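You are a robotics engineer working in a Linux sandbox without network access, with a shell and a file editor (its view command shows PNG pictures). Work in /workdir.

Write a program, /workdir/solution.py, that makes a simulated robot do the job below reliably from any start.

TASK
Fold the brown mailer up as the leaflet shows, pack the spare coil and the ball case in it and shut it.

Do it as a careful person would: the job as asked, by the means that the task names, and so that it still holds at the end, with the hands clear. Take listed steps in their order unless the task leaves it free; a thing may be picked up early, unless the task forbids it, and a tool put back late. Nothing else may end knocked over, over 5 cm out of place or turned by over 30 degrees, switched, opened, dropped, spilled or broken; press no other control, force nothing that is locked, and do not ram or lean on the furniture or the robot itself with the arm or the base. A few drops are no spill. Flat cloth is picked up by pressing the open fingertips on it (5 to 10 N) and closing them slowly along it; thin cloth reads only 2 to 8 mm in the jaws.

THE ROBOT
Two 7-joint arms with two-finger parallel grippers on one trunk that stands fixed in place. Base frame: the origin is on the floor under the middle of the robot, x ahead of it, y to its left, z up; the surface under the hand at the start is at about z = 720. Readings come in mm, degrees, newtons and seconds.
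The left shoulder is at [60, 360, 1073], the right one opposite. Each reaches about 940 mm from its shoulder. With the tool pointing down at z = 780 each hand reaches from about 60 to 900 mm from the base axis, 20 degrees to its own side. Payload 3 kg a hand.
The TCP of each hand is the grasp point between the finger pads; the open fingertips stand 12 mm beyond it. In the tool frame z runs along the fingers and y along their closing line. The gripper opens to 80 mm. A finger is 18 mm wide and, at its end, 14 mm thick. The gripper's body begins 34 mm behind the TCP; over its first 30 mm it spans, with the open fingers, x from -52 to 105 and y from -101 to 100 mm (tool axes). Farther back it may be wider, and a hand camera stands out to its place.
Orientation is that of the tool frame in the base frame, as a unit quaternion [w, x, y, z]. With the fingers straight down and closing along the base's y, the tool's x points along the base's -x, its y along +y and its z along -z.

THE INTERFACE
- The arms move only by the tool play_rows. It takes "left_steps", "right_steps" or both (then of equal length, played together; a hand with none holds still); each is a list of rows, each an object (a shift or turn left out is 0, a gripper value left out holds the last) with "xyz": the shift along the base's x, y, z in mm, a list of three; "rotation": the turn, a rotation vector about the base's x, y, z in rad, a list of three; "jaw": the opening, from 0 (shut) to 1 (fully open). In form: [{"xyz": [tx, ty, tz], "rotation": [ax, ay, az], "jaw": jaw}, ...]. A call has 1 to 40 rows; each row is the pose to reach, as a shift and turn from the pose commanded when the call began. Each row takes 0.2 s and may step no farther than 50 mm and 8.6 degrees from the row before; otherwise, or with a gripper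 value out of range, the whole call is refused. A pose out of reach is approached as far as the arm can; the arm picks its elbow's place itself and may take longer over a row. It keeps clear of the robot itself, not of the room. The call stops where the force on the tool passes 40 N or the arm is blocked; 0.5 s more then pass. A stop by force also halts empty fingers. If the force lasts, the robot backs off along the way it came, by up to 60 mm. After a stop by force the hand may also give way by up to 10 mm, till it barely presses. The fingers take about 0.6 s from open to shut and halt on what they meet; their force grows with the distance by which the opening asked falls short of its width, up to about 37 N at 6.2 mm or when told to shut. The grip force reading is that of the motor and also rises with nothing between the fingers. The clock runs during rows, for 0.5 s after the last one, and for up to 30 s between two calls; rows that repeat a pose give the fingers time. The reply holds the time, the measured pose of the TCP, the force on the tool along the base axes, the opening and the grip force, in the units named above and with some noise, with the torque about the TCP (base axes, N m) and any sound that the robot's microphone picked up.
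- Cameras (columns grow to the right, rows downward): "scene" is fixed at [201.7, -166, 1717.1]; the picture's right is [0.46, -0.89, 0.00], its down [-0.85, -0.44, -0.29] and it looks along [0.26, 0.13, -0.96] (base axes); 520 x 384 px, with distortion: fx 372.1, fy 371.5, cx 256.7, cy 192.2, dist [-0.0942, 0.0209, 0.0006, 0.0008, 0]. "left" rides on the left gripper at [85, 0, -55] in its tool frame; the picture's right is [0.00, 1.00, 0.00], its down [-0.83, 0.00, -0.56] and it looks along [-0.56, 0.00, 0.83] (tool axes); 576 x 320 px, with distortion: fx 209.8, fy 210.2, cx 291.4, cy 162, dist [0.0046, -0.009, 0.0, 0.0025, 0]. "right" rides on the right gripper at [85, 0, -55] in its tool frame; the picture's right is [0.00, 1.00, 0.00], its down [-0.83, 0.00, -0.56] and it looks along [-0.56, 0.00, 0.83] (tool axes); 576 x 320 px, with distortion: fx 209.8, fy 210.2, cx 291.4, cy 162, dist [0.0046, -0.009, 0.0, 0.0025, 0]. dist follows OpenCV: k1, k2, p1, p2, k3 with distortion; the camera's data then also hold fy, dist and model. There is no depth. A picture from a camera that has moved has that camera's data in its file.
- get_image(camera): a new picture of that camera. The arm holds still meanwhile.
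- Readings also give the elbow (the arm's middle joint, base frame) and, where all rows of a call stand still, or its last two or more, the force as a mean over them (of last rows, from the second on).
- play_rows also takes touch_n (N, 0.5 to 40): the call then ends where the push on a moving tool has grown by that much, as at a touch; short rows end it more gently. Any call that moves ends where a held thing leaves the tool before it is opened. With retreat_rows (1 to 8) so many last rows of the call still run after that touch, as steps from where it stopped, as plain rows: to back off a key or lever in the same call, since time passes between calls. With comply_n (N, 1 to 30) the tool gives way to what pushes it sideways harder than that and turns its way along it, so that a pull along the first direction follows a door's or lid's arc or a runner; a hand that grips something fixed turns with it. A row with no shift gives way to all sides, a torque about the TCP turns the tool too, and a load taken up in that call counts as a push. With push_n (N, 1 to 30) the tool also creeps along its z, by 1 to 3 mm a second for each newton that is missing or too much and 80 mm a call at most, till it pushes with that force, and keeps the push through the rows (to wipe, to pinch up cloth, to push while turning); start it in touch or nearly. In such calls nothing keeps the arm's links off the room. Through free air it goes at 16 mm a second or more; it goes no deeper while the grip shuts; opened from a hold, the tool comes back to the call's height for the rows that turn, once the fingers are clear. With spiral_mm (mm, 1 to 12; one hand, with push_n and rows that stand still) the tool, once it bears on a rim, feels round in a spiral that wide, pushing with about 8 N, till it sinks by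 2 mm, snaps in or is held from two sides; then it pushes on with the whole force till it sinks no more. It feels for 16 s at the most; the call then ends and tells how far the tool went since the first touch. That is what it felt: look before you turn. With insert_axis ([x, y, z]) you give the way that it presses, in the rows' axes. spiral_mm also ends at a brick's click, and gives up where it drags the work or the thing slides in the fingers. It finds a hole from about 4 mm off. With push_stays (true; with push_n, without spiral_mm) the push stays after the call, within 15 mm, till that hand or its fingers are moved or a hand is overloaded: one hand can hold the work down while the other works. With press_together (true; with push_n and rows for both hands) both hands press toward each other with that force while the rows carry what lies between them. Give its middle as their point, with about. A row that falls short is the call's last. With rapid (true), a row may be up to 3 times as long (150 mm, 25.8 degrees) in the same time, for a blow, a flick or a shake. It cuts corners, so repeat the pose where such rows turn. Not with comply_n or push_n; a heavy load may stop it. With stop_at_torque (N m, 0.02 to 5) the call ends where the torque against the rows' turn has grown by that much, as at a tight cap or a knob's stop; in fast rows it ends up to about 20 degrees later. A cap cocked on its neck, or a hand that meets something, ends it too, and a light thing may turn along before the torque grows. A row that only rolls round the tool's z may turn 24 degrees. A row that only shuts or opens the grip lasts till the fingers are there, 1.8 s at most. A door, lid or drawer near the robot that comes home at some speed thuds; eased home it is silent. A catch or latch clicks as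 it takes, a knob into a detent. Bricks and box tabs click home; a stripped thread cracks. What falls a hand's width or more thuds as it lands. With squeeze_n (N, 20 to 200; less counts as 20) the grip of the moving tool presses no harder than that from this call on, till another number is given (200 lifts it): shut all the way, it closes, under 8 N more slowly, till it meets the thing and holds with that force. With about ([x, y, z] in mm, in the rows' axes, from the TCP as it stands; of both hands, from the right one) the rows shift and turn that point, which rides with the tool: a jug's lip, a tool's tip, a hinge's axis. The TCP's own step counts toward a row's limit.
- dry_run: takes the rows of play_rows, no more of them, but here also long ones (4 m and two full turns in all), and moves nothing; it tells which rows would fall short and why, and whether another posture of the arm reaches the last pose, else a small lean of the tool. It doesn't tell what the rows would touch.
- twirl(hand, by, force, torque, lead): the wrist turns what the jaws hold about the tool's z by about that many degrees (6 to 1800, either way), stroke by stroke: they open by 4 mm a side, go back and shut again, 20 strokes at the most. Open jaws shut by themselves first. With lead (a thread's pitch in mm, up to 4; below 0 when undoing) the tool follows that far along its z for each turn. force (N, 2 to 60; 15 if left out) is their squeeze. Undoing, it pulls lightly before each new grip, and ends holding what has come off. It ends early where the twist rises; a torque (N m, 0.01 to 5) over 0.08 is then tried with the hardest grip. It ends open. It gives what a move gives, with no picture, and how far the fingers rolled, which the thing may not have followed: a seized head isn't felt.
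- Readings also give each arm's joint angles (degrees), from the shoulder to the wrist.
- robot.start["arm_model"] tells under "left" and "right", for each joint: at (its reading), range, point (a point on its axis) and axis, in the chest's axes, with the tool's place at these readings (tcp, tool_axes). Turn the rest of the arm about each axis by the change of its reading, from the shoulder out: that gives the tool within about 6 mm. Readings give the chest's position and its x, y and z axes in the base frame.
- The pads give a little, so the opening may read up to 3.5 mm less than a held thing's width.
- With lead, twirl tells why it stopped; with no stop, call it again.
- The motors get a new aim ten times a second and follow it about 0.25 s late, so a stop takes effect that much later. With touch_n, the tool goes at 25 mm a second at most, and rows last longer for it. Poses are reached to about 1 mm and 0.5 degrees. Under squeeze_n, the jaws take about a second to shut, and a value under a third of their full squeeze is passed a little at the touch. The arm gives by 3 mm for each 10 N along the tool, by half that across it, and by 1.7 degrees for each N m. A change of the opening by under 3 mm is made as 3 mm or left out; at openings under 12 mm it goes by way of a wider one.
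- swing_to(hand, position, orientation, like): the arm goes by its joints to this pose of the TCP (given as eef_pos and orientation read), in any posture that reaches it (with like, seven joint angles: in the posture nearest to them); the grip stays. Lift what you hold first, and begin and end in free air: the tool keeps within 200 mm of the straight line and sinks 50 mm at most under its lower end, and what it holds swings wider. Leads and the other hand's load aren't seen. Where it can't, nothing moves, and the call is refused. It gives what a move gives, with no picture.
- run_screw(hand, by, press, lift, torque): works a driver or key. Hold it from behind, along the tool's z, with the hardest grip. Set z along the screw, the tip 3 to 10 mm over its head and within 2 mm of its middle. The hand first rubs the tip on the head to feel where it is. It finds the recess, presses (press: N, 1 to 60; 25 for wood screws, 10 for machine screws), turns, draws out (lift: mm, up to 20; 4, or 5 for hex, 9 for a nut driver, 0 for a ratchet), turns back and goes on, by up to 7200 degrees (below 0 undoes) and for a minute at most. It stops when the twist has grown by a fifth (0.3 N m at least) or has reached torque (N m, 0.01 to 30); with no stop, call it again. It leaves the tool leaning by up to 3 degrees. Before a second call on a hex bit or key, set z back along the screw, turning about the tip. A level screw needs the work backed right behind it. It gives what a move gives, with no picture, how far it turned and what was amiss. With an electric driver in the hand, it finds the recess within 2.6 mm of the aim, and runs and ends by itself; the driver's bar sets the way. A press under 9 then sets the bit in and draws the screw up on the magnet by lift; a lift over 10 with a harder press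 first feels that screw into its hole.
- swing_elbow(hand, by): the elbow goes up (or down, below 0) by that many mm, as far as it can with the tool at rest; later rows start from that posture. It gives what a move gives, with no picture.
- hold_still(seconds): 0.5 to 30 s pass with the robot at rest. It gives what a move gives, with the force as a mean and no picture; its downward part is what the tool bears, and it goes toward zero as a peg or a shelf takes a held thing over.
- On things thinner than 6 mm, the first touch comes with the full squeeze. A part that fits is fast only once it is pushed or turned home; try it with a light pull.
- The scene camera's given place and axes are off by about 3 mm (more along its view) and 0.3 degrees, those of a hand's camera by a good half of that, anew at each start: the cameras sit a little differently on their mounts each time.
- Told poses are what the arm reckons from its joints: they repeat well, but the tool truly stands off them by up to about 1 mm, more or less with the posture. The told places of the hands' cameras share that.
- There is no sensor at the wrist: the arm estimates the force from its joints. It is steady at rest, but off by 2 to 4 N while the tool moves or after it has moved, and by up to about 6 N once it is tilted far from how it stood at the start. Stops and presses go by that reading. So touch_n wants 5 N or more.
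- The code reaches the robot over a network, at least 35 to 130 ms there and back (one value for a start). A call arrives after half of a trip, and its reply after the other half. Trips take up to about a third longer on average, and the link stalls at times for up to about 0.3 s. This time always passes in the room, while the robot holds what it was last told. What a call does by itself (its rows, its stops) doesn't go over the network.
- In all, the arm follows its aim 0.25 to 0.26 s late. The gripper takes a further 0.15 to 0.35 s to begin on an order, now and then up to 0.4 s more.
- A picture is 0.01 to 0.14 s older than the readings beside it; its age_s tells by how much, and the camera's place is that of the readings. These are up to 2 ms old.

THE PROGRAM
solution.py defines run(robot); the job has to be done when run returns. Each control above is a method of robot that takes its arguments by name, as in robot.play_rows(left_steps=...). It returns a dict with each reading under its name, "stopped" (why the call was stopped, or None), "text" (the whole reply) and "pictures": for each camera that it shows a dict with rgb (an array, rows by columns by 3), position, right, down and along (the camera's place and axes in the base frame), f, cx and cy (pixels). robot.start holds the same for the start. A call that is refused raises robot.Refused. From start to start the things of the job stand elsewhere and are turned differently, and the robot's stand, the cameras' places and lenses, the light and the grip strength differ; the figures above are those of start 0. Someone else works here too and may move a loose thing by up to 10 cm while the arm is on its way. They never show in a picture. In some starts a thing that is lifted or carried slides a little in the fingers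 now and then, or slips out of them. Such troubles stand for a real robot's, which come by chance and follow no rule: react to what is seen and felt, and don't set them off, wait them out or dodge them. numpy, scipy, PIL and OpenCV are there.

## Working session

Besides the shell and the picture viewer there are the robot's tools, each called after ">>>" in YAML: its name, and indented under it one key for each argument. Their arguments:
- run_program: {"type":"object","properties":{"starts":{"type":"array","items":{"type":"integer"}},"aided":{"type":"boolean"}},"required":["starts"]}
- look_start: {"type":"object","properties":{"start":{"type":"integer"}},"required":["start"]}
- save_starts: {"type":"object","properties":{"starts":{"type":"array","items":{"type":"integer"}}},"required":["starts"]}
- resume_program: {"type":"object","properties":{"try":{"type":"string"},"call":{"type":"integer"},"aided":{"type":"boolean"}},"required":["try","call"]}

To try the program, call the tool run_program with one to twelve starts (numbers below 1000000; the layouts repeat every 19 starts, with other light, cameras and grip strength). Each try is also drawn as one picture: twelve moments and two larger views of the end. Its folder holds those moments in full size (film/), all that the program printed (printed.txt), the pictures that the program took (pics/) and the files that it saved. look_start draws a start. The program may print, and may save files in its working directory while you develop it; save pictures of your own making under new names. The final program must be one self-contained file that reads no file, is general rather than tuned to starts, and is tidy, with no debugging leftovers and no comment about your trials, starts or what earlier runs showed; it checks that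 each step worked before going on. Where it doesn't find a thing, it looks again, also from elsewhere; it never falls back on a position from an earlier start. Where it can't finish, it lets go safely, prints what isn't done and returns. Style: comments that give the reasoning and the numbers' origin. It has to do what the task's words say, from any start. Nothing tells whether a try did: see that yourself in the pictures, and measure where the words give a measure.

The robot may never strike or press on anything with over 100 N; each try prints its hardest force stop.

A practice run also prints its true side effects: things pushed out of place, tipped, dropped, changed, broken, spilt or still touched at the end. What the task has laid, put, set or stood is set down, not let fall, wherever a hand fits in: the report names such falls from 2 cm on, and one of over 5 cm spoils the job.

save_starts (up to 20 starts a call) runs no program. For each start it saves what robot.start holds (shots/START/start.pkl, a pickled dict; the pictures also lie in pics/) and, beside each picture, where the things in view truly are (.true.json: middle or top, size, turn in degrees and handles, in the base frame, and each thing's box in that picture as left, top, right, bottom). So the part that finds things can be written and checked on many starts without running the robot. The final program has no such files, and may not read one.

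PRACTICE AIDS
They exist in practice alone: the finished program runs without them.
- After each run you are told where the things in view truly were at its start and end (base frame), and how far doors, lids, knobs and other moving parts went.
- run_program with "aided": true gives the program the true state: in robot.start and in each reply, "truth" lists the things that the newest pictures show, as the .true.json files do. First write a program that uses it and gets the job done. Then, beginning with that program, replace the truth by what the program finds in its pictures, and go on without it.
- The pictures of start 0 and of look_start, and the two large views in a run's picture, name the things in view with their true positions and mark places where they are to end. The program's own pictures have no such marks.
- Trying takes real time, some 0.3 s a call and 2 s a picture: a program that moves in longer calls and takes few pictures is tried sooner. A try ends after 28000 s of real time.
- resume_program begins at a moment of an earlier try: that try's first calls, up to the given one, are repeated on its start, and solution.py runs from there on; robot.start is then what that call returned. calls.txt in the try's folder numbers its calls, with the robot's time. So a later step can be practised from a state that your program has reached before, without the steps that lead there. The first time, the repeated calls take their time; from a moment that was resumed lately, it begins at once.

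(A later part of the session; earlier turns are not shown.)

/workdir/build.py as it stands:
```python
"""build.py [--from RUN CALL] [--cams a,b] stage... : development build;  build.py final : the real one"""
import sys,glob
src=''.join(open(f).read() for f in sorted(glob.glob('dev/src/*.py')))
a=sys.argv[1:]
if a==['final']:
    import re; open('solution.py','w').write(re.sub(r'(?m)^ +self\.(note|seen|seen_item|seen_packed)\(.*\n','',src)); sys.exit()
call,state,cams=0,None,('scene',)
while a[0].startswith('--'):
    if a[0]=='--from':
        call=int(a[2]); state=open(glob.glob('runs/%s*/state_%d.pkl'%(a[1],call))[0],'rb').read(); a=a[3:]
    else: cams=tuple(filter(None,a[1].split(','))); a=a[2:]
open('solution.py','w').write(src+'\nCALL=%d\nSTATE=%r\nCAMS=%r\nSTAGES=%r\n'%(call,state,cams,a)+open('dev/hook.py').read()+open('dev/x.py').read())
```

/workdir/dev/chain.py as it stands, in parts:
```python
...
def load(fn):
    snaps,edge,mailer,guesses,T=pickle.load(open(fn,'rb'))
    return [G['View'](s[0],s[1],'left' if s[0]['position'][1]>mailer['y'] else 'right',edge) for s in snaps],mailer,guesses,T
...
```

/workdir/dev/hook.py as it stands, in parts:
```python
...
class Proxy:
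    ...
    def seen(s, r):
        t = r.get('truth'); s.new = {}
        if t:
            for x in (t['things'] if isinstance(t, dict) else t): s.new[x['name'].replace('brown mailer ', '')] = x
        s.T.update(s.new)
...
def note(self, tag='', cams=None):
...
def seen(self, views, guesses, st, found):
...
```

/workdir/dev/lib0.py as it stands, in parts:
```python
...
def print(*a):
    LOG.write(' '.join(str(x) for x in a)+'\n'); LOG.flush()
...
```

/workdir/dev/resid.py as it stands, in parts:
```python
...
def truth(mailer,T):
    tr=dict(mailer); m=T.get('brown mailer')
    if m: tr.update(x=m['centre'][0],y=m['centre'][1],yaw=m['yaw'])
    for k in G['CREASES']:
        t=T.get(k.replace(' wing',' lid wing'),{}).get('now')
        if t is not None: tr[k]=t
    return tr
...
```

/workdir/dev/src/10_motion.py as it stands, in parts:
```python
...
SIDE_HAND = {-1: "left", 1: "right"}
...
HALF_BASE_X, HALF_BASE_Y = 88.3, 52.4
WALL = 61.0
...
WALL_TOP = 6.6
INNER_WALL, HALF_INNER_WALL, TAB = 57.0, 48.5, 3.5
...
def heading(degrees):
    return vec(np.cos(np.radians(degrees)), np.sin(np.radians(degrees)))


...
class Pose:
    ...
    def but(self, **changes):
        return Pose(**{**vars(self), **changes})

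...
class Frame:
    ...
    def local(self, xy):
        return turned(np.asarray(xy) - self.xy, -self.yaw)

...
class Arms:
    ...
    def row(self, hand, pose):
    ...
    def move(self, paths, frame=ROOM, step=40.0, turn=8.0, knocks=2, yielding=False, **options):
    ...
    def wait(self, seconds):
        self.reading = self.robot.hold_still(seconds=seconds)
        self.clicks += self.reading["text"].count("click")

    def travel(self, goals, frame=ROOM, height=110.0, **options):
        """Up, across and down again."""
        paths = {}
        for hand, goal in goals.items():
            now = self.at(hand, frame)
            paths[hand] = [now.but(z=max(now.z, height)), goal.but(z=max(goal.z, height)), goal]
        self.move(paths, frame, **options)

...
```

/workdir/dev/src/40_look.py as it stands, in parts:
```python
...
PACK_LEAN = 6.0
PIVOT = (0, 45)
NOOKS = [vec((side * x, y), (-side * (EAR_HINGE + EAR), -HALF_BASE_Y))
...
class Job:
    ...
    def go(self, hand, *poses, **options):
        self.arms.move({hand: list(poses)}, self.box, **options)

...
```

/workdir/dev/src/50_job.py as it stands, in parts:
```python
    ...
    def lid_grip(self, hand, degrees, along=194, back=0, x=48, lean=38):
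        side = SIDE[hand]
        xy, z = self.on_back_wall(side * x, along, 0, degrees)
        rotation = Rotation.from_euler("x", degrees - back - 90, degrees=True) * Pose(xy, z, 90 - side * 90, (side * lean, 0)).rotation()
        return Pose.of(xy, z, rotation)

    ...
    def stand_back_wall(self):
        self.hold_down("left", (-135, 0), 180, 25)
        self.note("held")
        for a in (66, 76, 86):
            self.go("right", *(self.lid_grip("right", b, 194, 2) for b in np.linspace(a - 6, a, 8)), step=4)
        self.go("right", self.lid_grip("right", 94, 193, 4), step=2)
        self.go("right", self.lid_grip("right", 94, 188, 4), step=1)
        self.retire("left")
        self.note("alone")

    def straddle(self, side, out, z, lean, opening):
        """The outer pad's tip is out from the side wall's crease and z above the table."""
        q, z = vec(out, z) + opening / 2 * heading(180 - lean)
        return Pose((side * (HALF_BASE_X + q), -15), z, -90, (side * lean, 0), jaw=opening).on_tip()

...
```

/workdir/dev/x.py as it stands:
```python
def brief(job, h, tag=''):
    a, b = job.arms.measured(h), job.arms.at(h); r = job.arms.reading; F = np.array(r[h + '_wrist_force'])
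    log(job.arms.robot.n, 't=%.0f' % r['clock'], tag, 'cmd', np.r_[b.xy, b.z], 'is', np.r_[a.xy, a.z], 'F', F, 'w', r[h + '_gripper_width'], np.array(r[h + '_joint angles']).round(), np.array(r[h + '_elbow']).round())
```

```bash
cd /workdir; cat dev/see.py; cat dev/resid.py; grep LOOK runs/072_start19/log.txt | cut -c1-200; awk '$1>=200' runs/072_start32/log.txt | cut -c1-260 | head -60;  grep LOOK runs/072_start32/log.txt | cut -c1-200
```

```text
"""see.py FILE.pkl [guess expr]: draw a stored look with the fitted outline"""
import sys,pickle,glob,numpy as np,cv2
G={}; exec(''.join(open(f).read() for f in sorted(glob.glob('dev/src/*.py'))),G)
rows=[]
for fn in sys.argv[1:]:
    snaps,edge,mailer,guesses,T=pickle.load(open(fn,'rb'))
    views=[G['View'](*s,edge) for s in snaps]
    st=G['search'](views,mailer,guesses,1)
    tr=dict(mailer); m=T.get('brown mailer')
    if m: tr.update(x=m['centre'][0],y=m['centre'][1],yaw=m['yaw'])
    for k in G['CREASES']:
        t=T.get(k.replace(' wing',' lid wing'),{}).get('now')
        if t is not None: tr[k]=t
    for g in guesses:
        so=G['mailer_shape']({**st,**g}); print({k[:14]:v for k,v in g.items()},[int(v.maps['card'][v.mask(so)].sum()) for v in views])
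    ims=[]
    for v in views:
        so=G['mailer_shape'](tr); px=v.pixels(np.vstack(so)); c=px.mean(0); im=cv2.resize(v.camera['rgb'][...,::-1],None,fx=3,fy=3,interpolation=cv2.INTER_CUBIC)
        for s in so: cv2.polylines(im,[cv2.convexHull(np.int32((v.pixels(s)+.5)*3))],True,(255,255,0),1)
        x0=int(np.clip(c[0]*3-375,0,576*3-750)); y0=int(np.clip(c[1]*3-330,0,960-660)); ims.append(im[y0:y0+660,x0:x0+750])
    while len(ims)<2: ims.append(ims[0]*0)
    rows.append(np.hstack(ims))
cv2.imwrite('a.png',np.vstack(rows))
"""resid.py FILE.pkl...: edge offsets at the true state, drawn"""
import sys,pickle,glob,numpy as np,cv2
G={}; exec(''.join(open(f).read() for f in sorted(glob.glob('dev/src/*.py'))),G)
def truth(mailer,T):
    tr=dict(mailer); m=T.get('brown mailer')
    if m: tr.update(x=m['centre'][0],y=m['centre'][1],yaw=m['yaw'])
    for k in G['CREASES']:
        t=T.get(k.replace(' wing',' lid wing'),{}).get('now')
        if t is not None: tr[k]=t
    return tr
if __name__=='__main__':
  rows=[]
  for fn in sys.argv[1:]:
    snaps,edge,mailer,guesses,T=pickle.load(open(fn,'rb'))
    views=[G['View'](*s,edge) for s in snaps]; tr=truth(mailer,T); print({''.join(w[0] for w in k.split()):round(float(v),1) for k,v in tr.items()})
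    ims=[]
    for v in views:
        so=G['mailer_shape'](tr); px=v.pixels(np.vstack(so)); c=(px.min(0)+px.max(0))/2; Z=4
        im=cv2.resize(v.camera['rgb'][...,::-1],None,fx=Z,fy=Z,interpolation=cv2.INTER_CUBIC)
        b,n=v.rim(so); sp=b@px; e=v.edge_offsets('card',sp,n,5)
        for s,nn,ee in zip(sp,n,e):
            p=(s+.5)*Z
            cv2.circle(im,tuple(np.int32(p)),1,(255,255,0) if np.isfinite(ee) else (0,0,0),-1)
            if np.isfinite(ee): cv2.line(im,tuple(np.int32(p)),tuple(np.int32(p+nn*ee*20)),(0,0,255) if ee>0 else (0,255,255),1)
        x0=int(np.clip(c[0]*Z-300,0,576*Z-600)); y0=int(np.clip(c[1]*Z-430,0,320*Z-860)); ims.append(im[y0:y0+860,x0:x0+600])
    rows+=ims
  cv2.imwrite('a.png',np.hstack(rows))
21 t=26 LOOK 1.01 (378 -68 262) err(-5.9 2.3 -0.4)
33 t=46 LOOK 1.01 (402 13 -92) err(-4.8 2.1 -0.2)
52 t=82 LOOK 1.02 (402 12 -92) err(-5.9 2.1 -0.3) liw=26/28
75 t=120 LOOK 1.02 (403 13 -92) err(-5.8 2.2 -0.3) riw=28/29
107 t=191 LOOK 1.00 (409 12 -92) err(-5.2 1.7 0.6) fw=89/?
134 t=244 LOOK 1.00 (410 11 -92) err(-5.3 1.6 0.5) lbe=88/88
163 t=302 LOOK 1.00 (411 11 -91) err(-4.8 1.9 0.4) rbe=87/87
182 t=340 LOOK 1.00 (412 9 -92) err(-5.6 1.7 -0.1) lfe=79/80
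201 t=378 LOOK 0.99 (410 8 -93) err(-5.2 2.2 -0.2) rfe=79/81
221 t=411 LOOK 0.86 (476 14 -92) err(-7.7 2.5 0.1) bw=44/39
234 t=437 LOOK 1.14 (477 15 -91) err(-4.8 -1.2 -0.8) bw=92/91 tf=4/-6
267 t=512 LOOK 0.99 (472 12 -90) err(-4.3 -4.1 -2.5) tf=5/-4 low=73/? lwt=70/80 liw=90/99
317 t=604 LOOK 0.93 (473 11 -89) err(-4.6 -2.4 -3.4) tf=5/-4 low=83/? lwt=85/80 liw=95/99 rw=13/0
325 t=613 LOOK 0.95 (464 11 -91) err(-5.2 2.8 -0.7) lfe=80/90
331 t=620 LOOK 0.86 (464 10 -91) err(-6.1 2.1 -0.2) lfe=80/90
362 t=694 LOOK 1.05 (465 10 -92) err(-4.2 -0.8 1.4) row=59/? rwt=54/85 riw=75/?
412 t=786 LOOK 0.95 (465 9 -93) err(-4.4 -1.7 2.4) l=13/3 row=58/? rwt=54/89 riw=75/?
462 t=879 LOOK 0.90 (465 9 -94) err(-4.6 -0.6 2.6) bw=80/89 l=15/2 row=58/? rwt=54/89 riw=75/90
== call 62 after 0
== call 104 after 1
== call 138 after 2
202 t=377 over: box(0 0 0) lfe=135 || l(-59 -29 42) e(-2 0 2) F(-2 3 5) w4 | r(142 26 16) e(-1 1 10) F(2 -7 26) w50 | 
206 t=383 front ear: box(0 1 0) lfe=80 || l(-89 -16 111) e(0 1 1) F(1 1 1) w25 | r(142 26 16) e(-1 1 10) F(2 -7 26) w50 | 
213 t=392 LOOK 1.01 (587 20 -92) err(0.3 -0.4 -0.1) lfe=79/80
221 t=417 over: box(0 2 0) rfe=136 || l(-144 26 16) e(-1 1 10) F(-1 -5 24) w50 | r(59 -28 42) e(2 1 2) F(4 2 4) w4 | 
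225 t=422 front ear: box(0 1 0) rfe=80 || l(-144 26 16) e(-1 1 10) F(-1 -4 24) w50 | r(89 -16 110) e(0 0 0) F(-1 1 0) w25 | 
232 t=430 LOOK 1.01 (588 20 -92) err(0.5 0.2 -0.1) rfe=79/80
== call 232 after 3
237 t=442 cranked: box(-1 -3 0) bw=56 lbe=90 || l(-87 44 48) e(0 -1 0) F(0 2 2) w3 | 
239 t=444 shifted: box(-1 -1 1) z1 tilt1  || l(-87 45 48) e(0 0 1) F(1 1 2) w3 | 
243 t=449 lid pinched: box(-1 -3 0)  || l(-87 44 48) e(0 0 1) F(1 2 2) w3 | r(47 160 160) e(-1 0 0) F(2 -1 4) w3 | 
248 t=458 let go: box(-1 -22 0) z5 tilt4 bw=38 lbe=87 l=6 tf=7 || l(-200 -15 130) e(0 0 0) F(0 2 0) w30 | r(48 160 152) e(0 0 0) F(0 3 3) w3 | 
252 t=462 LOOK 0.86 (537 20 -91) err(-2.1 0.5 0.4) bw=45/38
255 t=468 held: box(-1 2 0) z4 tilt1 bw=44 lwt=4 || l(-140 1 18) e(0 1 9) F(1 -3 23) w50 | r(48 180 151) e(-1 -1 -2) F(-1 -1 2) w3 | 
264 t=488 alone: box(-2 2 -1) bw=91 tf=-6 || r(49 41 193) e(1 1 4) F(2 1 12) w3 | 
265 t=488 LOOK 1.04 (539 24 -92) err(1.7 -0.3 -0.5) bw=92/91
== call 265 after 4
272 t=512 raised: box(30 -20 2) z16 tilt12 bw=80 fw=84 lfe=84 liw=50 llw=-13 low=63 l=28 || l(-77 -17 105) e(-3 -2 1) F(-7 -4 4) w4 | r(56 41 194) e(4 4 5) F(10 5 10) w3 | 
276 t=518 side: box(13 -40 1) z2 tilt1 bw=70 lfe=80 liw=39 llw=-4 low=33 l=16 tf=2 || l(-192 -15 137) e(-1 0 0) F(-1 1 1) w45 | r(51 38 190) e(0 0 1) F(0 1 4) w3 | 
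282 t=532 trouble: stopped in row 5 (left hand): the force on the tool passed its limit at 45 N (the readings are from after the stop); the commanded pose is now the measured one: box(18 -44 -1) z4 tilt2 bw=66 lfe=88 liw=111 low=83 lwt=7 l=20 || l(-65 -13 72) 
287 t=540 LOOK 0.57 (519 29 -98) err(26.1 -20.5 6.0) bw=91/68 l=1/18 low=90/? lwt=85/? liw=95/62
287 t=540 LOOK 0.57 (519 29 -98) err(26.0 -20.6 6.1) bw=91/68 l=1/18 lw=4/-4 low=90/? lwt=85/? liw=95/62
TROUBLE the mailer does not look as it should
290 t=540 trouble: box(19 -44 0) z3 tilt2 lfe=80 liw=62 || r(53 39 190) e(-1 0 1) F(1 0 4) w3 | 
38 t=46 LOOK 1.00 (593 76 228) err(0.5 0.5 -0.4)
50 t=66 LOOK 1.05 (573 26 -87) err(0.5 0.3 0.1)
62 t=85 LOOK 1.05 (574 22 -92) err(-0.0 0.0 0.1)
83 t=123 LOOK 1.08 (575 22 -92) err(-0.2 0.3 0.1) liw=28/29
104 t=160 LOOK 1.08 (576 22 -92) err(-0.3 -0.1 0.0) riw=28/30
138 t=236 LOOK 1.03 (583 20 -92) err(-0.1 -0.2 -0.1) fw=88/87
166 t=294 LOOK 1.03 (585 20 -92) err(-0.2 0.1 0.0) lbe=89/87
194 t=351 LOOK 1.01 (587 20 -92) err(0.1 0.1 -0.1) rbe=89/87
213 t=392 LOOK 1.01 (587 20 -92) err(0.3 -0.4 -0.1) lfe=79/80
232 t=430 LOOK 1.01 (588 20 -92) err(0.5 0.2 -0.1) rfe=79/80
252 t=462 LOOK 0.86 (537 20 -91) err(-2.1 0.5 0.4) bw=45/38
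265 t=488 LOOK 1.04 (539 24 -92) err(1.7 -0.3 -0.5) bw=92/91
287 t=540 LOOK 0.57 (519 29 -98) err(26.1 -20.5 6.0) bw=91/68 l=1/18 low=90/? lwt=85/? liw=95/62
287 t=540 LOOK 0.57 (519 29 -98) err(26.0 -20.6 6.1) bw=91/68 l=1/18 lw=4/-4 low=90/? lwt=85/? liw=95/62
```

View /workdir/runs/072_start32/film.png

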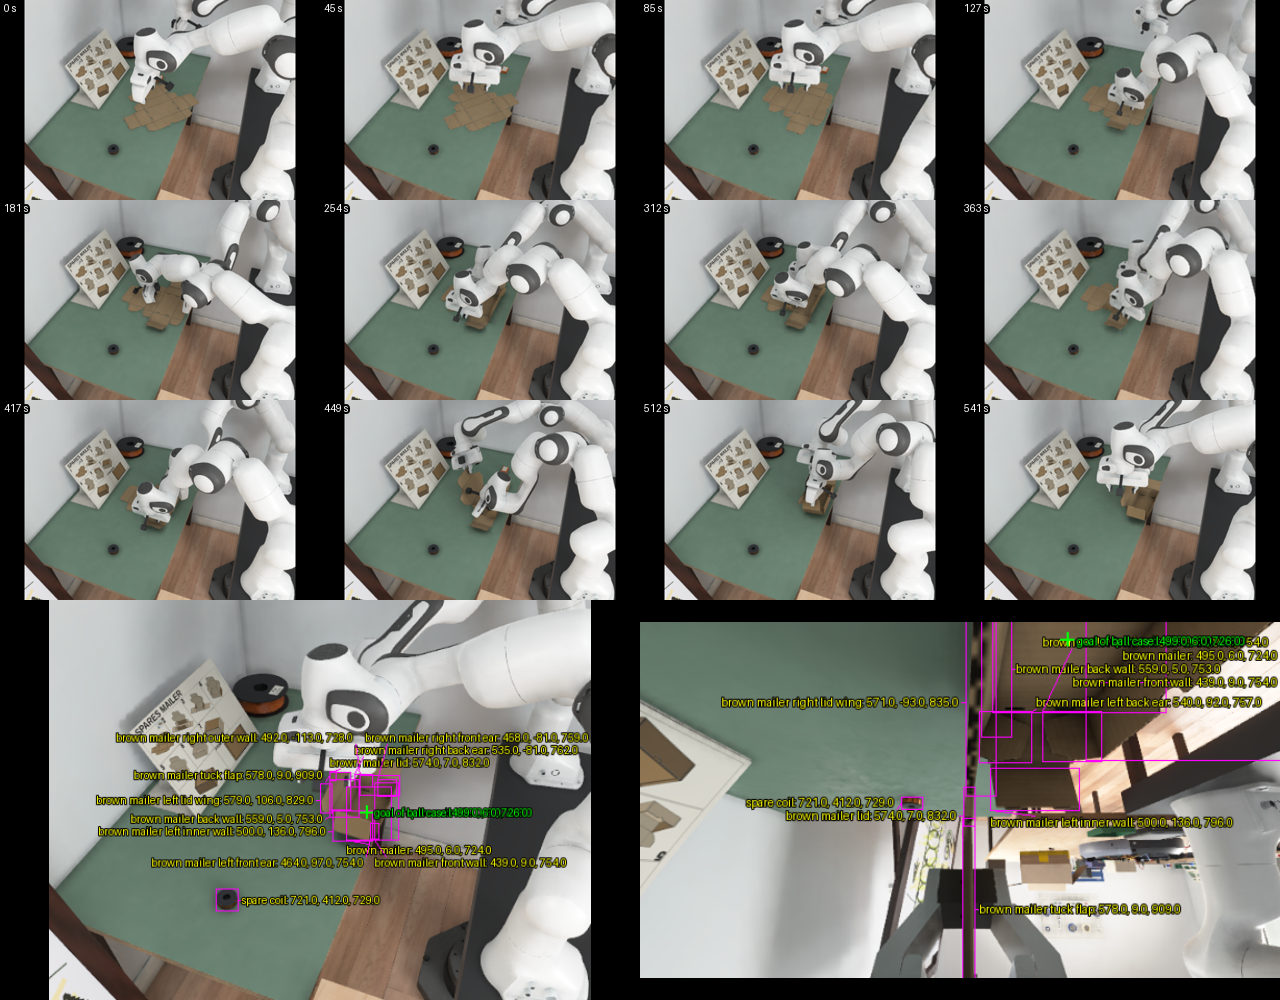

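```bash
cd /workdir; cat > dev/t_raise.py <<'EOF'
def trace_raise(job, side, inner=lambda a: 90 + a / 4, short=0, angles=(5,10,15,20,30,40,50,60,70,80,88)):
    self = job
    hand, root = SIDE_HAND[side], WALL + WALL_TOP / 2
    def scoop(degrees, below, opening):
        reach, z = (INNER_WALL + 2) * heading(degrees)
        return self.straddle(side, root + reach + (degrees > 60) * below / np.tan(np.radians(degrees)) * -1, z - below, (90 - degrees) / 6, opening)
    def pinch(outer, inner):
        reach, z = (WALL - short * np.sin(np.radians(outer))) * heading(outer) + WALL_TOP * heading((outer + inner) / 2) + 40 * heading(inner)
        return Pose((side * (HALF_BASE_X + reach), -15), z, -90, (side * (90 - inner), 0))
    self.arms.travel({hand: self.straddle(side, root + INNER_WALL + 14, 8, 12, 70)}, self.box)
    self.go(hand, *(scoop(*a) for a in ((20, 12, 70), (35, 12, 60), (50, 13, 50), (65, 17, 40), (80, 24, 28), (90, 29, 16))), step=6)
    self.note('scooped')
    self.arms.move({hand: [pinch(0, 90).but(jaw=0)]}, self.box, squeeze_n=200)
    self.arms.wait(0.5)
    self.note('pinched')
    for a in angles:
        self.go(hand, pinch(a, inner(a)), step=5); self.note('a=%d' % a)
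EOF
cat >> dev/x.py <<'EOF'
EOF
cp dev/x.py dev/x0.py; cat dev/x0.py dev/t_raise.py > dev/x.py; python3 build.py --from 072_start32 265 'trace_raise(job,-1)'; python3 dev/resid.py runs/072_start19/look_033.pkl; python3 - <<'EOF'
import pickle,zlib
for s,c in ((19,33),(32,62),(36,33)):
    st=pickle.loads(zlib.decompress(open(f'/workdir/runs/072_start{s}/state_{c}.pkl','rb').read())); print(s,{k:round(float(v),2) for k,v in st['mailer'].items()})
EOF
```

```text
19 {'x': 401.73, 'y': 13.24, 'yaw': -91.75, ('left', 'u'): 1.18, ('left', 'v'): -0.87, ('right', 'u'): 0.81, ('right', 'v'): 1.79}
32 {'x': 573.99, 'y': 21.95, 'yaw': -92.12, ('left', 'u'): -0.22, ('left', 'v'): -0.84, ('right', 'u'): -0.18, ('right', 'v'): 0.77}
36 {'x': 383.53, 'y': 19.57, 'yaw': -92.02, ('left', 'u'): -0.05, ('left', 'v'): -0.95, ('right', 'u'): -0.59, ('right', 'v'): 1.18}Traceback (most recent call last):
  File "/workdir/dev/resid.py", line 15, in <module>
    views=[G['View'](*s,edge) for s in snaps]; tr=truth(mailer,T); print({''.join(w[0] for w in k.split()):round(float(v),1) for k,v in tr.items()})
                                                                                                ^^^^^^^
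AttributeError: 'tuple' object has no attribute 'split'
```

>>> resume_program:
  try: "072_start32"
  call: 265
  aided: true

```text
start 32: the program ran to its end; ended at 512 s after 28 calls; force stops 1, the hardest at 40 N; side effects: spares flap is still touched; spares left inner is still touched; spares does not stay where it was left; picture: runs/073_start32/film.png
truly, at the start (base frame, mm): brown mailer middle [593.0, 75.0, 721.0], turned -132.0 degrees; spare coil middle [721.0, 412.0, 729.0], turned -151.0 degrees; brown mailer inside top [596.0, 72.0, 723.0], turned -132.0 degrees; ball case middle [704.0, -171.0, 729.0], turned 99.0 degrees; brown mailer left front ear middle [604.0, 210.0, 721.0], turned to -0.0 degrees (shut 90.0, open 0.0); brown mailer left wall top middle [695.0, 189.0, 721.0], turned to 0.0 degrees (shut 90.0, open 0.0); brown mailer left outer wall middle [672.0, 164.0, 721.0], turned to -0.0 degrees (shut 90.0, open 0.0); brown mailer left inner wall middle [717.0, 214.0, 721.0], turned to 0.0 degrees (shut 90.0, open 0.0); brown mailer right lid wing middle [650.0, -109.0, 721.0], turned to 0.0 degrees (shut 90.0, open 0.0); brown mailer front wall middle [531.0, 130.0, 721.0], turned to 0.0 degrees (shut 90.0, open 0.0); brown mailer right back ear middle [582.0, -60.0, 721.0], turned to 0.0 degrees (shut 90.0, open 0.0); brown mailer right inner wall middle [469.0, -64.0, 721.0], turned to 0.0 degrees (shut 90.0, open 0.0); brown mailer right wall top middle [491.0, -39.0, 721.0], turned to 0.0 degrees (shut 90.0, open 0.0); brown mailer right outer wall middle [514.0, -14.0, 721.0], turned to -0.0 degrees (shut 90.0, open 0.0); brown mailer left back ear middle [726.0, 102.0, 721.0], turned to 0.0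 degrees (shut 90.0, open 0.0); brown mailer lid middle [716.0, -34.0, 721.0], turned to -0.0 degrees (shut 90.0, open 0.0)
truly, at the end (base frame, mm): brown mailer middle [520.0, 3.0, 735.0], turned -91.0 degrees; spare coil middle [721.0, 412.0, 729.0], turned -151.0 degrees; brown mailer inside top [525.0, 3.0, 735.0], turned -91.0 degrees; ball case middle [580.0, -319.0, 729.0], turned 89.0 degrees; brown mailer left inner wall middle [536.0, 103.0, 819.0], turned to 42.1 degrees (shut 90.0, open 0.0); brown mailer left wall top middle [532.0, 115.0, 789.0], turned to 4.2 degrees (shut 90.0, open 0.0); brown mailer tuck flap middle [579.0, 12.0, 910.0], turned to -7.1 degrees (shut 90.0, open 0.0); brown mailer left lid wing middle [592.0, 107.0, 828.0], turned to -8.3 degrees (shut 90.0, open 0.0); brown mailer left front ear middle [494.0, 92.0, 766.0], turned to 85.8 degrees (shut 90.0, open 0.0); brown mailer left outer wall middle [526.0, 103.0, 758.0], turned to 71.4 degrees (shut 90.0, open 0.0); brown mailer left back ear middle [563.0, 90.0, 757.0], turned to 86.7 degrees (shut 90.0, open 0.0); brown mailer lid middle [587.0, 8.0, 833.0], turned to 29.6 degrees (shut 90.0, open 0.0); brown mailer right lid wing middle [586.0, -91.0, 839.0], turned to 0.3 degrees (shut 90.0, open 0.0); brown mailer front wall middle [470.0, 6.0, 773.0], turned to 83.2 degrees (shut 90.0, open 0.0); brown mailer back wall middle [583.0, 3.0, 755.0], turned to 77.8 degrees (shut 90.0, open 0.0); brown mailer right back ear middle [560.0, -82.0, 767.0], turned to 86.3 degrees (shut 90.0, open 0.0)
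truly, parts that move: brown mailer left front ear turns from 90 (shut) to 0 (open) degrees: -0 at the start, -27.9 to 135.3 on the way, 85.8 at the end; brown mailer left wall top turns from 90 (shut) to 0 (open) degrees: 0 at the start, -0.2 to 12.2 on the way, 4.2 at the end; brown mailer left outer wall turns from 90 (shut) to 0 (open) degrees: -0 at the start, -2.2 to 71.4 on the way, 71.4 at the end; brown mailer left inner wall turns from 90 (shut) to 0 (open) degrees: 0 at the start, 0 to 77.4 on the way, 42.1 at the end; brown mailer right lid wing turns from 90 (shut) to 0 (open) degrees: 0 at the start, 0 to 0.4 on the way, 0.3 at the end; brown mailer front wall turns from 90 (shut) to 0 (open) degrees: 0 at the start, 0 to 146.9 on the way, 83.2 at the end; brown mailer right back ear turns from 90 (shut) to 0 (open) degrees: 0 at the start, 0 to 146 on the way, 86.3 at the end; brown mailer right inner wall turns from 90 (shut) to 0 (open) degrees: 0 at the start, 0 to 57.2 on the way, 29.4 at the end
```

View /workdir/a.png

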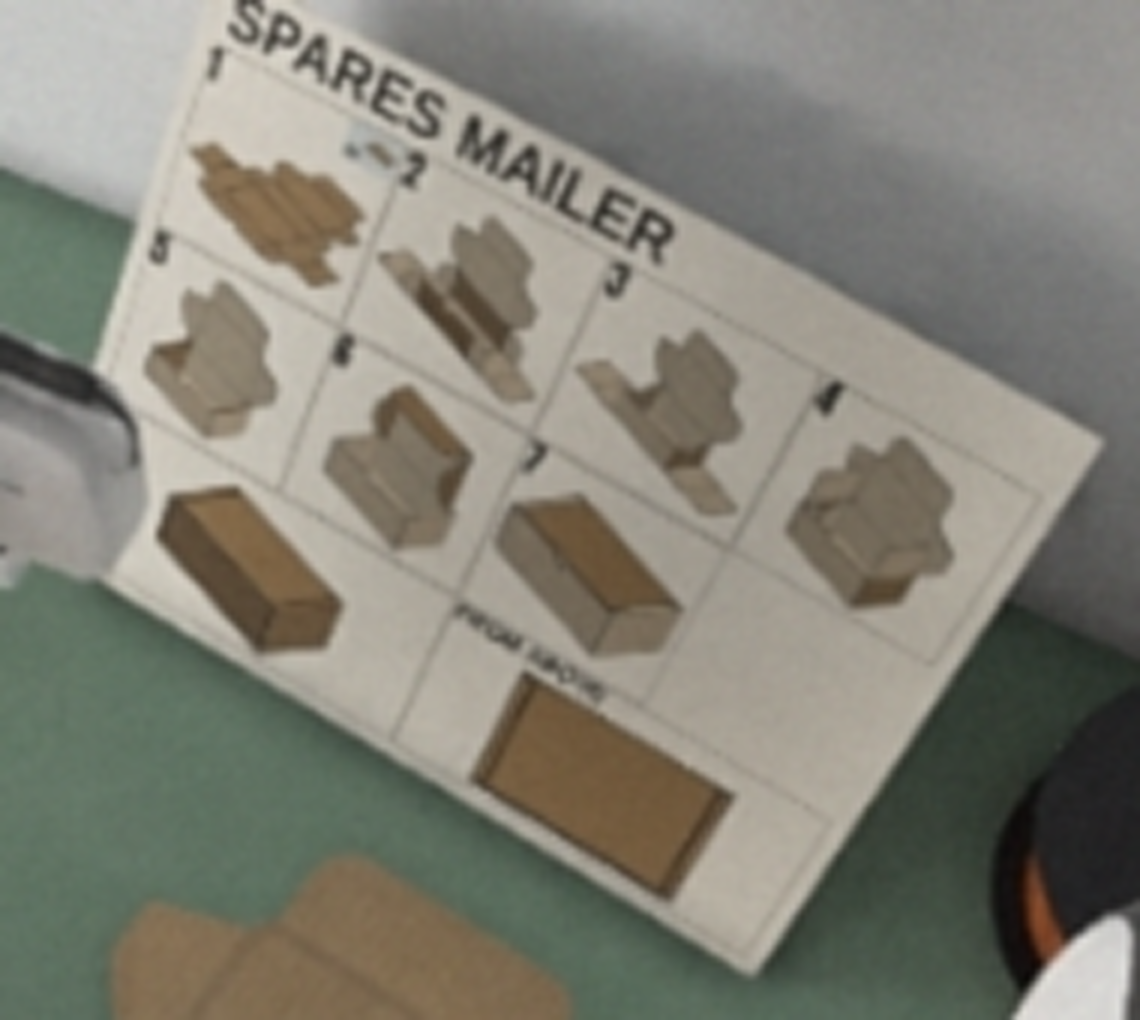

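```bash
cd /workdir; sed -i "s/print({''.join(w\[0\] for w in k.split()):round(float(v),1) for k,v in tr.items()})/pass/" dev/resid.py; python3 dev/resid.py runs/072_start19/look_033.pkl; cut -c1-250 runs/073_start32/log.txt
```

```text
268 t=495 scooped: box(2 0 0) liw=77 low=3 lwt=12 || l(-146 -15 43) e(-1 0 1) F(-2 2 2) w17 | r(53 39 193) e(1 1 4) F(2 2 10) w3 | 
271 t=498 pinched: box(2 0 1) lwt=9 || l(-154 -16 45) e(0 -1 0) F(2 1 1) w3 | r(52 38 193) e(0 1 4) F(1 1 9) w3 | 
273 t=499 a=5: box(2 0 1) liw=72 low=10 || l(-152 -16 50) e(0 -1 0) F(1 2 0) w3 | r(52 38 193) e(0 1 4) F(1 1 9) w3 | 
275 t=500 a=10: box(2 -1 1) liw=69 low=14 || l(-151 -16 55) e(0 -1 0) F(0 1 0) w3 | r(52 39 193) e(0 1 4) F(0 1 8) w3 | 
277 t=501 a=15: box(2 0 0) liw=66 low=19 || l(-149 -15 61) e(0 0 0) F(0 2 0) w3 | r(52 39 193) e(0 1 4) F(1 1 9) w3 | 
279 t=502 a=20: box(1 0 0) liw=63 low=24 || l(-146 -15 66) e(0 0 0) F(-1 2 -1) w3 | r(52 39 193) e(0 1 4) F(0 1 11) w3 | 
281 t=504 a=30: box(1 0 0) liw=57 low=33 lwt=6 || l(-139 -15 76) e(0 0 0) F(0 2 -1) w3 | r(52 39 193) e(0 1 4) F(0 1 11) w3 | 
283 t=505 a=40: box(1 -1 0) liw=52 low=42 || l(-131 -15 84) e(-1 0 -1) F(-3 1 -2) w3 | r(52 39 193) e(0 1 4) F(0 2 10) w3 | 
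285 t=506 a=50: box(5 -2 2) z4 tilt2 llw=-3 || l(-126 -16 89) e(-6 -1 -3) F(-11 0 -5) w3 | r(57 40 194) e(5 3 5) F(10 1 11) w3 | 
287 t=508 a=60: box(13 -7 4) z8 tilt8 llw=-9 l=12 || l(-118 -16 93) e(-9 -1 -5) F(-18 -2 -6) w4 | r(60 42 193) e(9 4 4) F(19 4 8) w3 | 
289 t=509 a=70: box(22 -9 6) z13 tilt12 llw=-13 l=16 || l(-110 -17 96) e(-12 -2 -6) F(-25 -4 -8) w5 | r(64 44 195) e(12 6 6) F(25 5 13) w4 | 
291 t=510 a=80: box(34 -11 7) z19 tilt16 llw=-16 l=19 tf=-2 || l(-100 -17 98) e(-15 -2 -6) F(-28 -3 -8) w6 | r(66 46 196) e(14 8 7) F(30 6 14) w5 | 
293 t=512 a=88: box(21 -19 1) z14 tilt10 bw=78 fw=83 lfe=86 liw=42 llw=-8 low=71 l=30 tf=-7 || l(-76 -17 108) e(-2 -2 3) F(-8 -8 10) w3 | r(56 41 194) e(5 3 5) F(8 4 13) w3 | 
== call 293 after trace_raise(job,-1)
```

View /workdir/a.png

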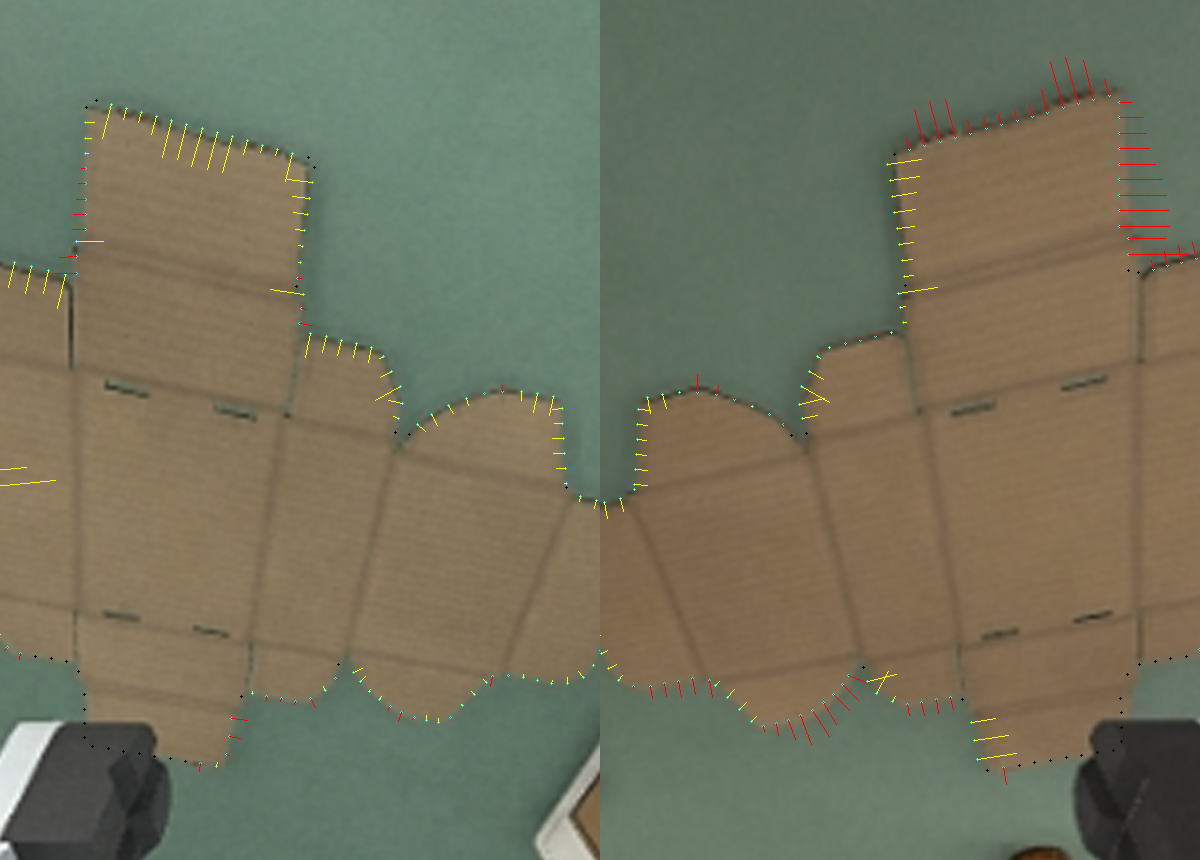

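```bash
cd /workdir; python3 - <<'EOF'
import sys; sys.path.insert(0,'dev'); from ed import sub
sub('50_job.py',("return Pose((side * (HALF_BASE_X + q), -15), z, -90,","return Pose((side * (HALF_BASE_X + q), SIDE_GRIP), z, -90,"),
("return Pose((side * (HALF_BASE_X + reach), -15), z, -90,","return Pose((side * (HALF_BASE_X + reach), SIDE_GRIP), z, -90,"))
sub('40_look.py',("PIVOT = (0, 45)","SIDE_GRIP = -26.0\nPIVOT = (0, 45)"))
EOF
sed -i 's/reach), -15), z/reach), SIDE_GRIP), z/' dev/t_raise.py; cat dev/x0.py dev/t_raise.py > dev/x.py; python3 build.py --from 072_start32 265 'job.raise_side(-1)' 'job.roll_side(-1)' 'job.drop_lid()' 'job.look([{"left outer wall":a,"left wall top":a,"left inner wall":90} for a in (90,70,50)])'; cat dev/chain.py; ls runs/*/look_0[2-6]*.pkl | wc -l
```

```text
"""chain.py FIRST.pkl LOOK.pkl... : learn the shifts on the first, then refit the others"""
import sys,pickle,numpy as np; sys.path.insert(0,'dev'); from resid import G,truth
np.set_printoptions(precision=1,suppress=True)
def load(fn):
    snaps,edge,mailer,guesses,T=pickle.load(open(fn,'rb'))
    return [G['View'](s[0],s[1],'left' if s[0]['position'][1]>mailer['y'] else 'right',edge) for s in snaps],mailer,guesses,T
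def fit(fn,extra,spread0):
    views,mailer,guesses,T=load(fn); mailer={**mailer,**extra}
    if 'back wall' in mailer:
        for k in('lid','tuck flap','left wing','right wing'): mailer.setdefault(k,0)
    spread={'x':20,'y':20,'yaw':10,**{n:3 for n in G['CREASES'] if n in mailer},**spread0,**{n:8 for g in guesses for n in g}}
    st,found=G['refine'](views,'card',G['mailer_shape'],G['search'](views,mailer,guesses,1),spread); tr=truth(st,T)
    print(fn[-22:],len(views),'%.2f'%found,np.r_[G['frame_of'](st).local((tr['x'],tr['y'])),G['wrap'](tr['yaw']-st['yaw'])] if 'brown mailer' in T else '',' '.join('%s=%.0f/%.0f'%(''.join(w[0] for w in k.split()),st[k],tr[k]) for k in G['CREASES'] if k in st and abs(st[k]-tr[k])>3)); return st
S=G['CAMERA_SHIFTS']; st=fit(sys.argv[1],dict.fromkeys(S,0),dict.fromkeys(S,1)); sh={k:st[k] for k in S}; print(np.array(list(sh.values())))
for fn in sys.argv[2:]: fit(fn,sh,{})
42
```

>>> resume_program:
  try: "072_start32"
  call: 265
  aided: true

```text
start 32: the program ran to its end; ended at 571 s after 40 calls; force stops 0; side effects: none; picture: runs/074_start32/film.png
truly, at the start (base frame, mm): brown mailer middle [593.0, 75.0, 721.0], turned -132.0 degrees; spare coil middle [721.0, 412.0, 729.0], turned -151.0 degrees; brown mailer inside top [596.0, 72.0, 723.0], turned -132.0 degrees; ball case middle [704.0, -171.0, 729.0], turned 99.0 degrees; brown mailer left front ear middle [604.0, 210.0, 721.0], turned to -0.0 degrees (shut 90.0, open 0.0); brown mailer left wall top middle [695.0, 189.0, 721.0], turned to 0.0 degrees (shut 90.0, open 0.0); brown mailer left outer wall middle [672.0, 164.0, 721.0], turned to -0.0 degrees (shut 90.0, open 0.0); brown mailer left inner wall middle [717.0, 214.0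, 721.0], turned to 0.0 degrees (shut 90.0, open 0.0); brown mailer right lid wing middle [650.0, -109.0, 721.0], turned to 0.0 degrees (shut 90.0, open 0.0); brown mailer front wall middle [531.0, 130.0, 721.0], turned to 0.0 degrees (shut 90.0, open 0.0); brown mailer right back ear middle [582.0, -60.0, 721.0], turned to 0.0 degrees (shut 90.0, open 0.0); brown mailer right inner wall middle [469.0, -64.0, 721.0], turned to 0.0 degrees (shut 90.0, open 0.0); brown mailer right wall top middle [491.0, -39.0, 721.0], turned to 0.0 degrees (shut 90.0, open 0.0); brown mailer right outer wall middle [514.0, -14.0, 721.0], turned to -0.0 degrees (shut 90.0, open 0.0); brown mailer left back ear middle [726.0, 102.0, 721.0], turned to 0.0 degrees (shut 90.0, open 0.0); brown mailer lid middle [716.0, -34.0, 721.0], turned to -0.0 degrees (shut 90.0, open 0.0)
truly, at the end (base frame, mm): brown mailer middle [530.0, 22.0, 721.0], turned -91.0 degrees; spare coil middle [721.0, 412.0, 729.0], turned -151.0 degrees; brown mailer inside top [534.0, 22.0, 723.0], turned -91.0 degrees; ball case middle [580.0, -319.0, 729.0], turned 89.0 degrees; brown mailer right lid wing middle [579.0, -78.0, 833.0], turned to 0.3 degrees (shut 90.0, open 0.0); brown mailer left lid wing middle [585.0, 120.0, 834.0], turned to -5.5 degrees (shut 90.0, open 0.0); brown mailer tuck flap middle [575.0, 21.0, 911.0], turned to -1.0 degrees (shut 90.0, open 0.0); brown mailer left wall top middle [532.0, 107.0, 783.0], turned to 80.2 degrees (shut 90.0, open 0.0); brown mailer right inner wall middle [527.0, -160.0, 737.0], turned to 29.4 degrees (shut 90.0, open 0.0); brown mailer lid middle [581.0, 21.0, 833.0], turned to 7.3 degrees (shut 90.0, open 0.0); brown mailer right front ear middle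 [498.0, -66.0, 751.0], turned to 80.1 degrees (shut 90.0, open 0.0); brown mailer left outer wall middle [532.0, 110.0, 752.0], turned to 89.6 degrees (shut 90.0, open 0.0); brown mailer right back ear middle [559.0, -65.0, 752.0], turned to 86.3 degrees (shut 90.0, open 0.0); brown mailer left inner wall middle [532.0, 103.0, 754.0], turned to 99.0 degrees (shut 90.0, open 0.0); brown mailer left front ear middle [501.0, 108.0, 751.0], turned to 89.4 degrees (shut 90.0, open 0.0); brown mailer right wall top middle [527.0, -131.0, 722.0], turned to 0.9 degrees (shut 90.0, open 0.0)
truly, parts that move: brown mailer left front ear turns from 90 (shut) to 0 (open) degrees: -0 at the start, -0 to 90 on the way, 89.4 at the end; brown mailer left wall top turns from 90 (shut) to 0 (open) degrees: 0 at the start, 0 to 81.4 on the way, 80.2 at the end; brown mailer left outer wall turns from 90 (shut) to 0 (open) degrees: -0 at the start, -0 to 90.5 on the way, 89.6 at the end; brown mailer left inner wall turns from 90 (shut) to 0 (open) degrees: 0 at the start, 0 to 131.7 on the way, 99 at the end; brown mailer right lid wing turns from 90 (shut) to 0 (open) degrees: 0 at the start, 0 to 0.3 on the way, 0.3 at the end; brown mailer front wall turns from 90 (shut) to 0 (open) degrees: 0 at the start, 0 to 87.8 on the way, 87.8 at the end; brown mailer right back ear turns from 90 (shut) to 0 (open) degrees: 0 at the start, 0 to 86.5 on the way, 86.3 at the end; brown mailer right inner wall turns from 90 (shut) to 0 (open) degrees: 0 at the start, 0 to 29.4 on the way, 29.4 at the end
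```

```bash
cd /workdir; cut -c1-250 runs/074_start32/log.txt
```

```text
272 t=511 raised: box(10 -6 1) z4 tilt3 bw=82 fw=83 lfe=87 liw=33 llw=-6 low=79 l=20 || l(-78 -28 105) e(-4 -2 0) F(-8 -5 3) w3 | r(56 41 193) e(4 4 4) F(9 4 9) w3 | 
276 t=518 side: box(3 -5 0) lfe=80 liw=39 low=43 l=14 || l(-191 -26 138) e(0 0 0) F(0 1 2) w45 | r(52 39 192) e(1 1 3) F(2 1 10) w3 | 
== call 276 after job.raise_side(-1)
   ! 278 ['stopped in row 4 (left hand): the held thing left the tool; the commanded pose is now the measured one']
283 t=534 narrow: box(0 -7 0) bw=85 lbe=90 lfe=90 liw=122 low=90 lwt=55 || l(-84 -26 38) e(1 0 0) F(4 1 1) w10 | r(51 38 193) e(-1 1 4) F(-1 1 11) w3 | 
286 t=541 press: box(0 -7 0) liw=118 lwt=61 || l(-85 -25 32) e(0 1 6) F(-2 -1 16) w9 | r(50 38 192) e(-1 0 3) F(-3 2 11) w3 | 
289 t=547 press: box(1 -6 0) fw=87 liw=100 lwt=81 l=11 || l(-85 -25 30) e(0 1 9) F(-1 -1 23) w10 | r(50 37 192) e(-1 0 4) F(-2 2 12) w3 | 
297 t=562 rolled: box(2 -8 1)  || r(51 38 193) e(0 0 4) F(-2 0 12) w3 | 
== call 297 after job.roll_side(-1)
== call 303 after job.drop_lid()
305 t=571 LOOK 1.02 (531 23 -91) err(0.6 -1.2 0.4) lfe=79/89 low=90/90 lwt=90/80 liw=90/99
== call 305 after job.look([{"left outer wall":a,"left wall top":a,"left inner wall":90} for a in (90,70,50)])
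```

```bash
cd /workdir; python3 - <<'EOF'
import sys; sys.path.insert(0,'dev'); from ed import sub
sub('40_look.py',("SIDE_GRIP = -26.0","SIDE_GRIP = -15.0"))
sub('50_job.py',("""        self.go("right", self.lid_grip("right", 94, 193, 4), step=2)
        self.go("right", self.lid_grip("right", 94, 188, 4), step=1)
""","""        self.go("right", self.lid_grip("right", 89, 193), step=2)
        self.go("right", self.lid_grip("right", 89, 188), step=1)
"""))
EOF
python3 build.py --from 072_start32 265 'job.go("right", job.lid_grip("right", 89, 188), step=2); job.note("back")' 'job.raise_side(-1)' 'job.roll_side(-1)' 'job.drop_lid()' 'job.look([{"left outer wall":a,"left wall top":a,"left inner wall":90} for a in (90,70,50)])'
cat > dev/shifts.py <<'EOF'
"""error of the flat look for several priors on the camera shifts"""
import sys,glob,pickle,numpy as np; sys.path.insert(0,'dev'); from resid import G,truth
np.set_printoptions(precision=1,suppress=True,linewidth=200)
S=G['CAMERA_SHIFTS']; seen=set(); E=[]
for fn in sorted(glob.glob('runs/0[4-9]*/look_0*.pkl'),reverse=True):
    start=fn.split('/')[1].split('_')[1]
    try: snaps,edge,mailer,guesses,T=pickle.load(open(fn,'rb'))
    except Exception as e: continue
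    if start in seen or guesses or 'brown mailer' not in T or abs(G['wrap'](mailer['yaw']+92))>6: continue
    seen.add(start)
    views=[G['View'](s[0],s[1],'left' if s[0]['position'][1]>mailer['y'] else 'right',edge) for s in snaps]
    mailer={**mailer,**dict.fromkeys(S,0)}; st0=G['search'](views,mailer,(),1); row=[]
    for p in (1e-3,.05,.1,.2,1):
        st,f=G['refine'](views,'card',G['mailer_shape'],st0,{'x':20,'y':20,'yaw':10,**dict.fromkeys(S,p)}); tr=truth(st,T)
        row.append(np.r_[G['frame_of'](st).local((tr['x'],tr['y'])),f]); 
        if p==.1: sh=np.array([st[k] for k in S])
    E.append(row); print(start,*[r[:2] for r in row],sh)
E=np.array(E); print('mean',E.mean(0)); print('rms',np.sqrt((E**2).mean(0)))
EOF
python3 dev/shifts.py
```

```text
start36 [-0.5  2. ] [-0.5  2. ] [-0.5  2. ] [-0.8  1.9] [-2.5  2.4] [-0.1 -0.1 -0.1  0.1]
start32 [1.7 0.1] [1.6 0.1] [1.6 0.1] [1.3 0.1] [-0.  0.] [-0.1 -0.1 -0.1  0.1]
start26 [-0.6  2.4] [-0.6  2.4] [-0.6  2.4] [-0.4  2.3] [0.5 0.4] [ 0.  -0.1  0.  -0.2]
start25 [0.8 1.2] [0.7 1.2] [0.6 1.1] [0.2 1.1] [-2.3  0.7] [ 0.1 -0.1  0.1 -0. ]
start22 [-1.1 -2.2] [-1.2 -2.2] [-1.3 -2.2] [-1.8 -2.2] [-3.9 -1.7] [ 0.1 -0.1  0.1  0. ]
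start19 [-1.2  1.1] [-1.2  1.1] [-1.4  1.2] [-2.   1.4] [-4.8  2.1] [0.2 0.  0.2 0.1]
start7 [ 0.2 -0.8] [ 0.2 -0.8] [ 0.2 -0.8] [ 0.1 -0.9] [-0.3 -1.9] [0.  0.1 0.1 0.1]
start17 [-1.1 -0.2] [-1.  -0.2] [-0.9 -0.1] [-0.4 -0.1] [ 0.  -1.9] [-0.2 -0.1 -0.3 -0.1]
start16 [ 2.2 -0.9] [ 2.2 -0.9] [ 2.2 -0.9] [ 1.9 -1. ] [ 0.7 -0.5] [ 0.2 -0.1  0.2 -0.1]
start3 [0.3 1.2] [0.3 1.2] [0.4 1.2] [0.4 1.1] [-0.1  1.6] [-0.1  0.1 -0.1  0.2]
start4 [-39.  106.2] [-39.3 106.6] [-39.3 106.4] [-39.1 106.1] [-39.2 104.5] [-0. -0. -0.  0.]
mean [[-3.5 10.   0.9]
 [-3.5 10.   0.9]
 [-3.6 10.   0.9]
 [-3.7 10.   0.9]
 [-4.7  9.6  1. ]]
rms [[11.8 32.   0.9]
 [11.9 32.2  0.9]
 [11.9 32.1  1. ]
 [11.8 32.   1. ]
 [12.  31.5  1. ]]
```

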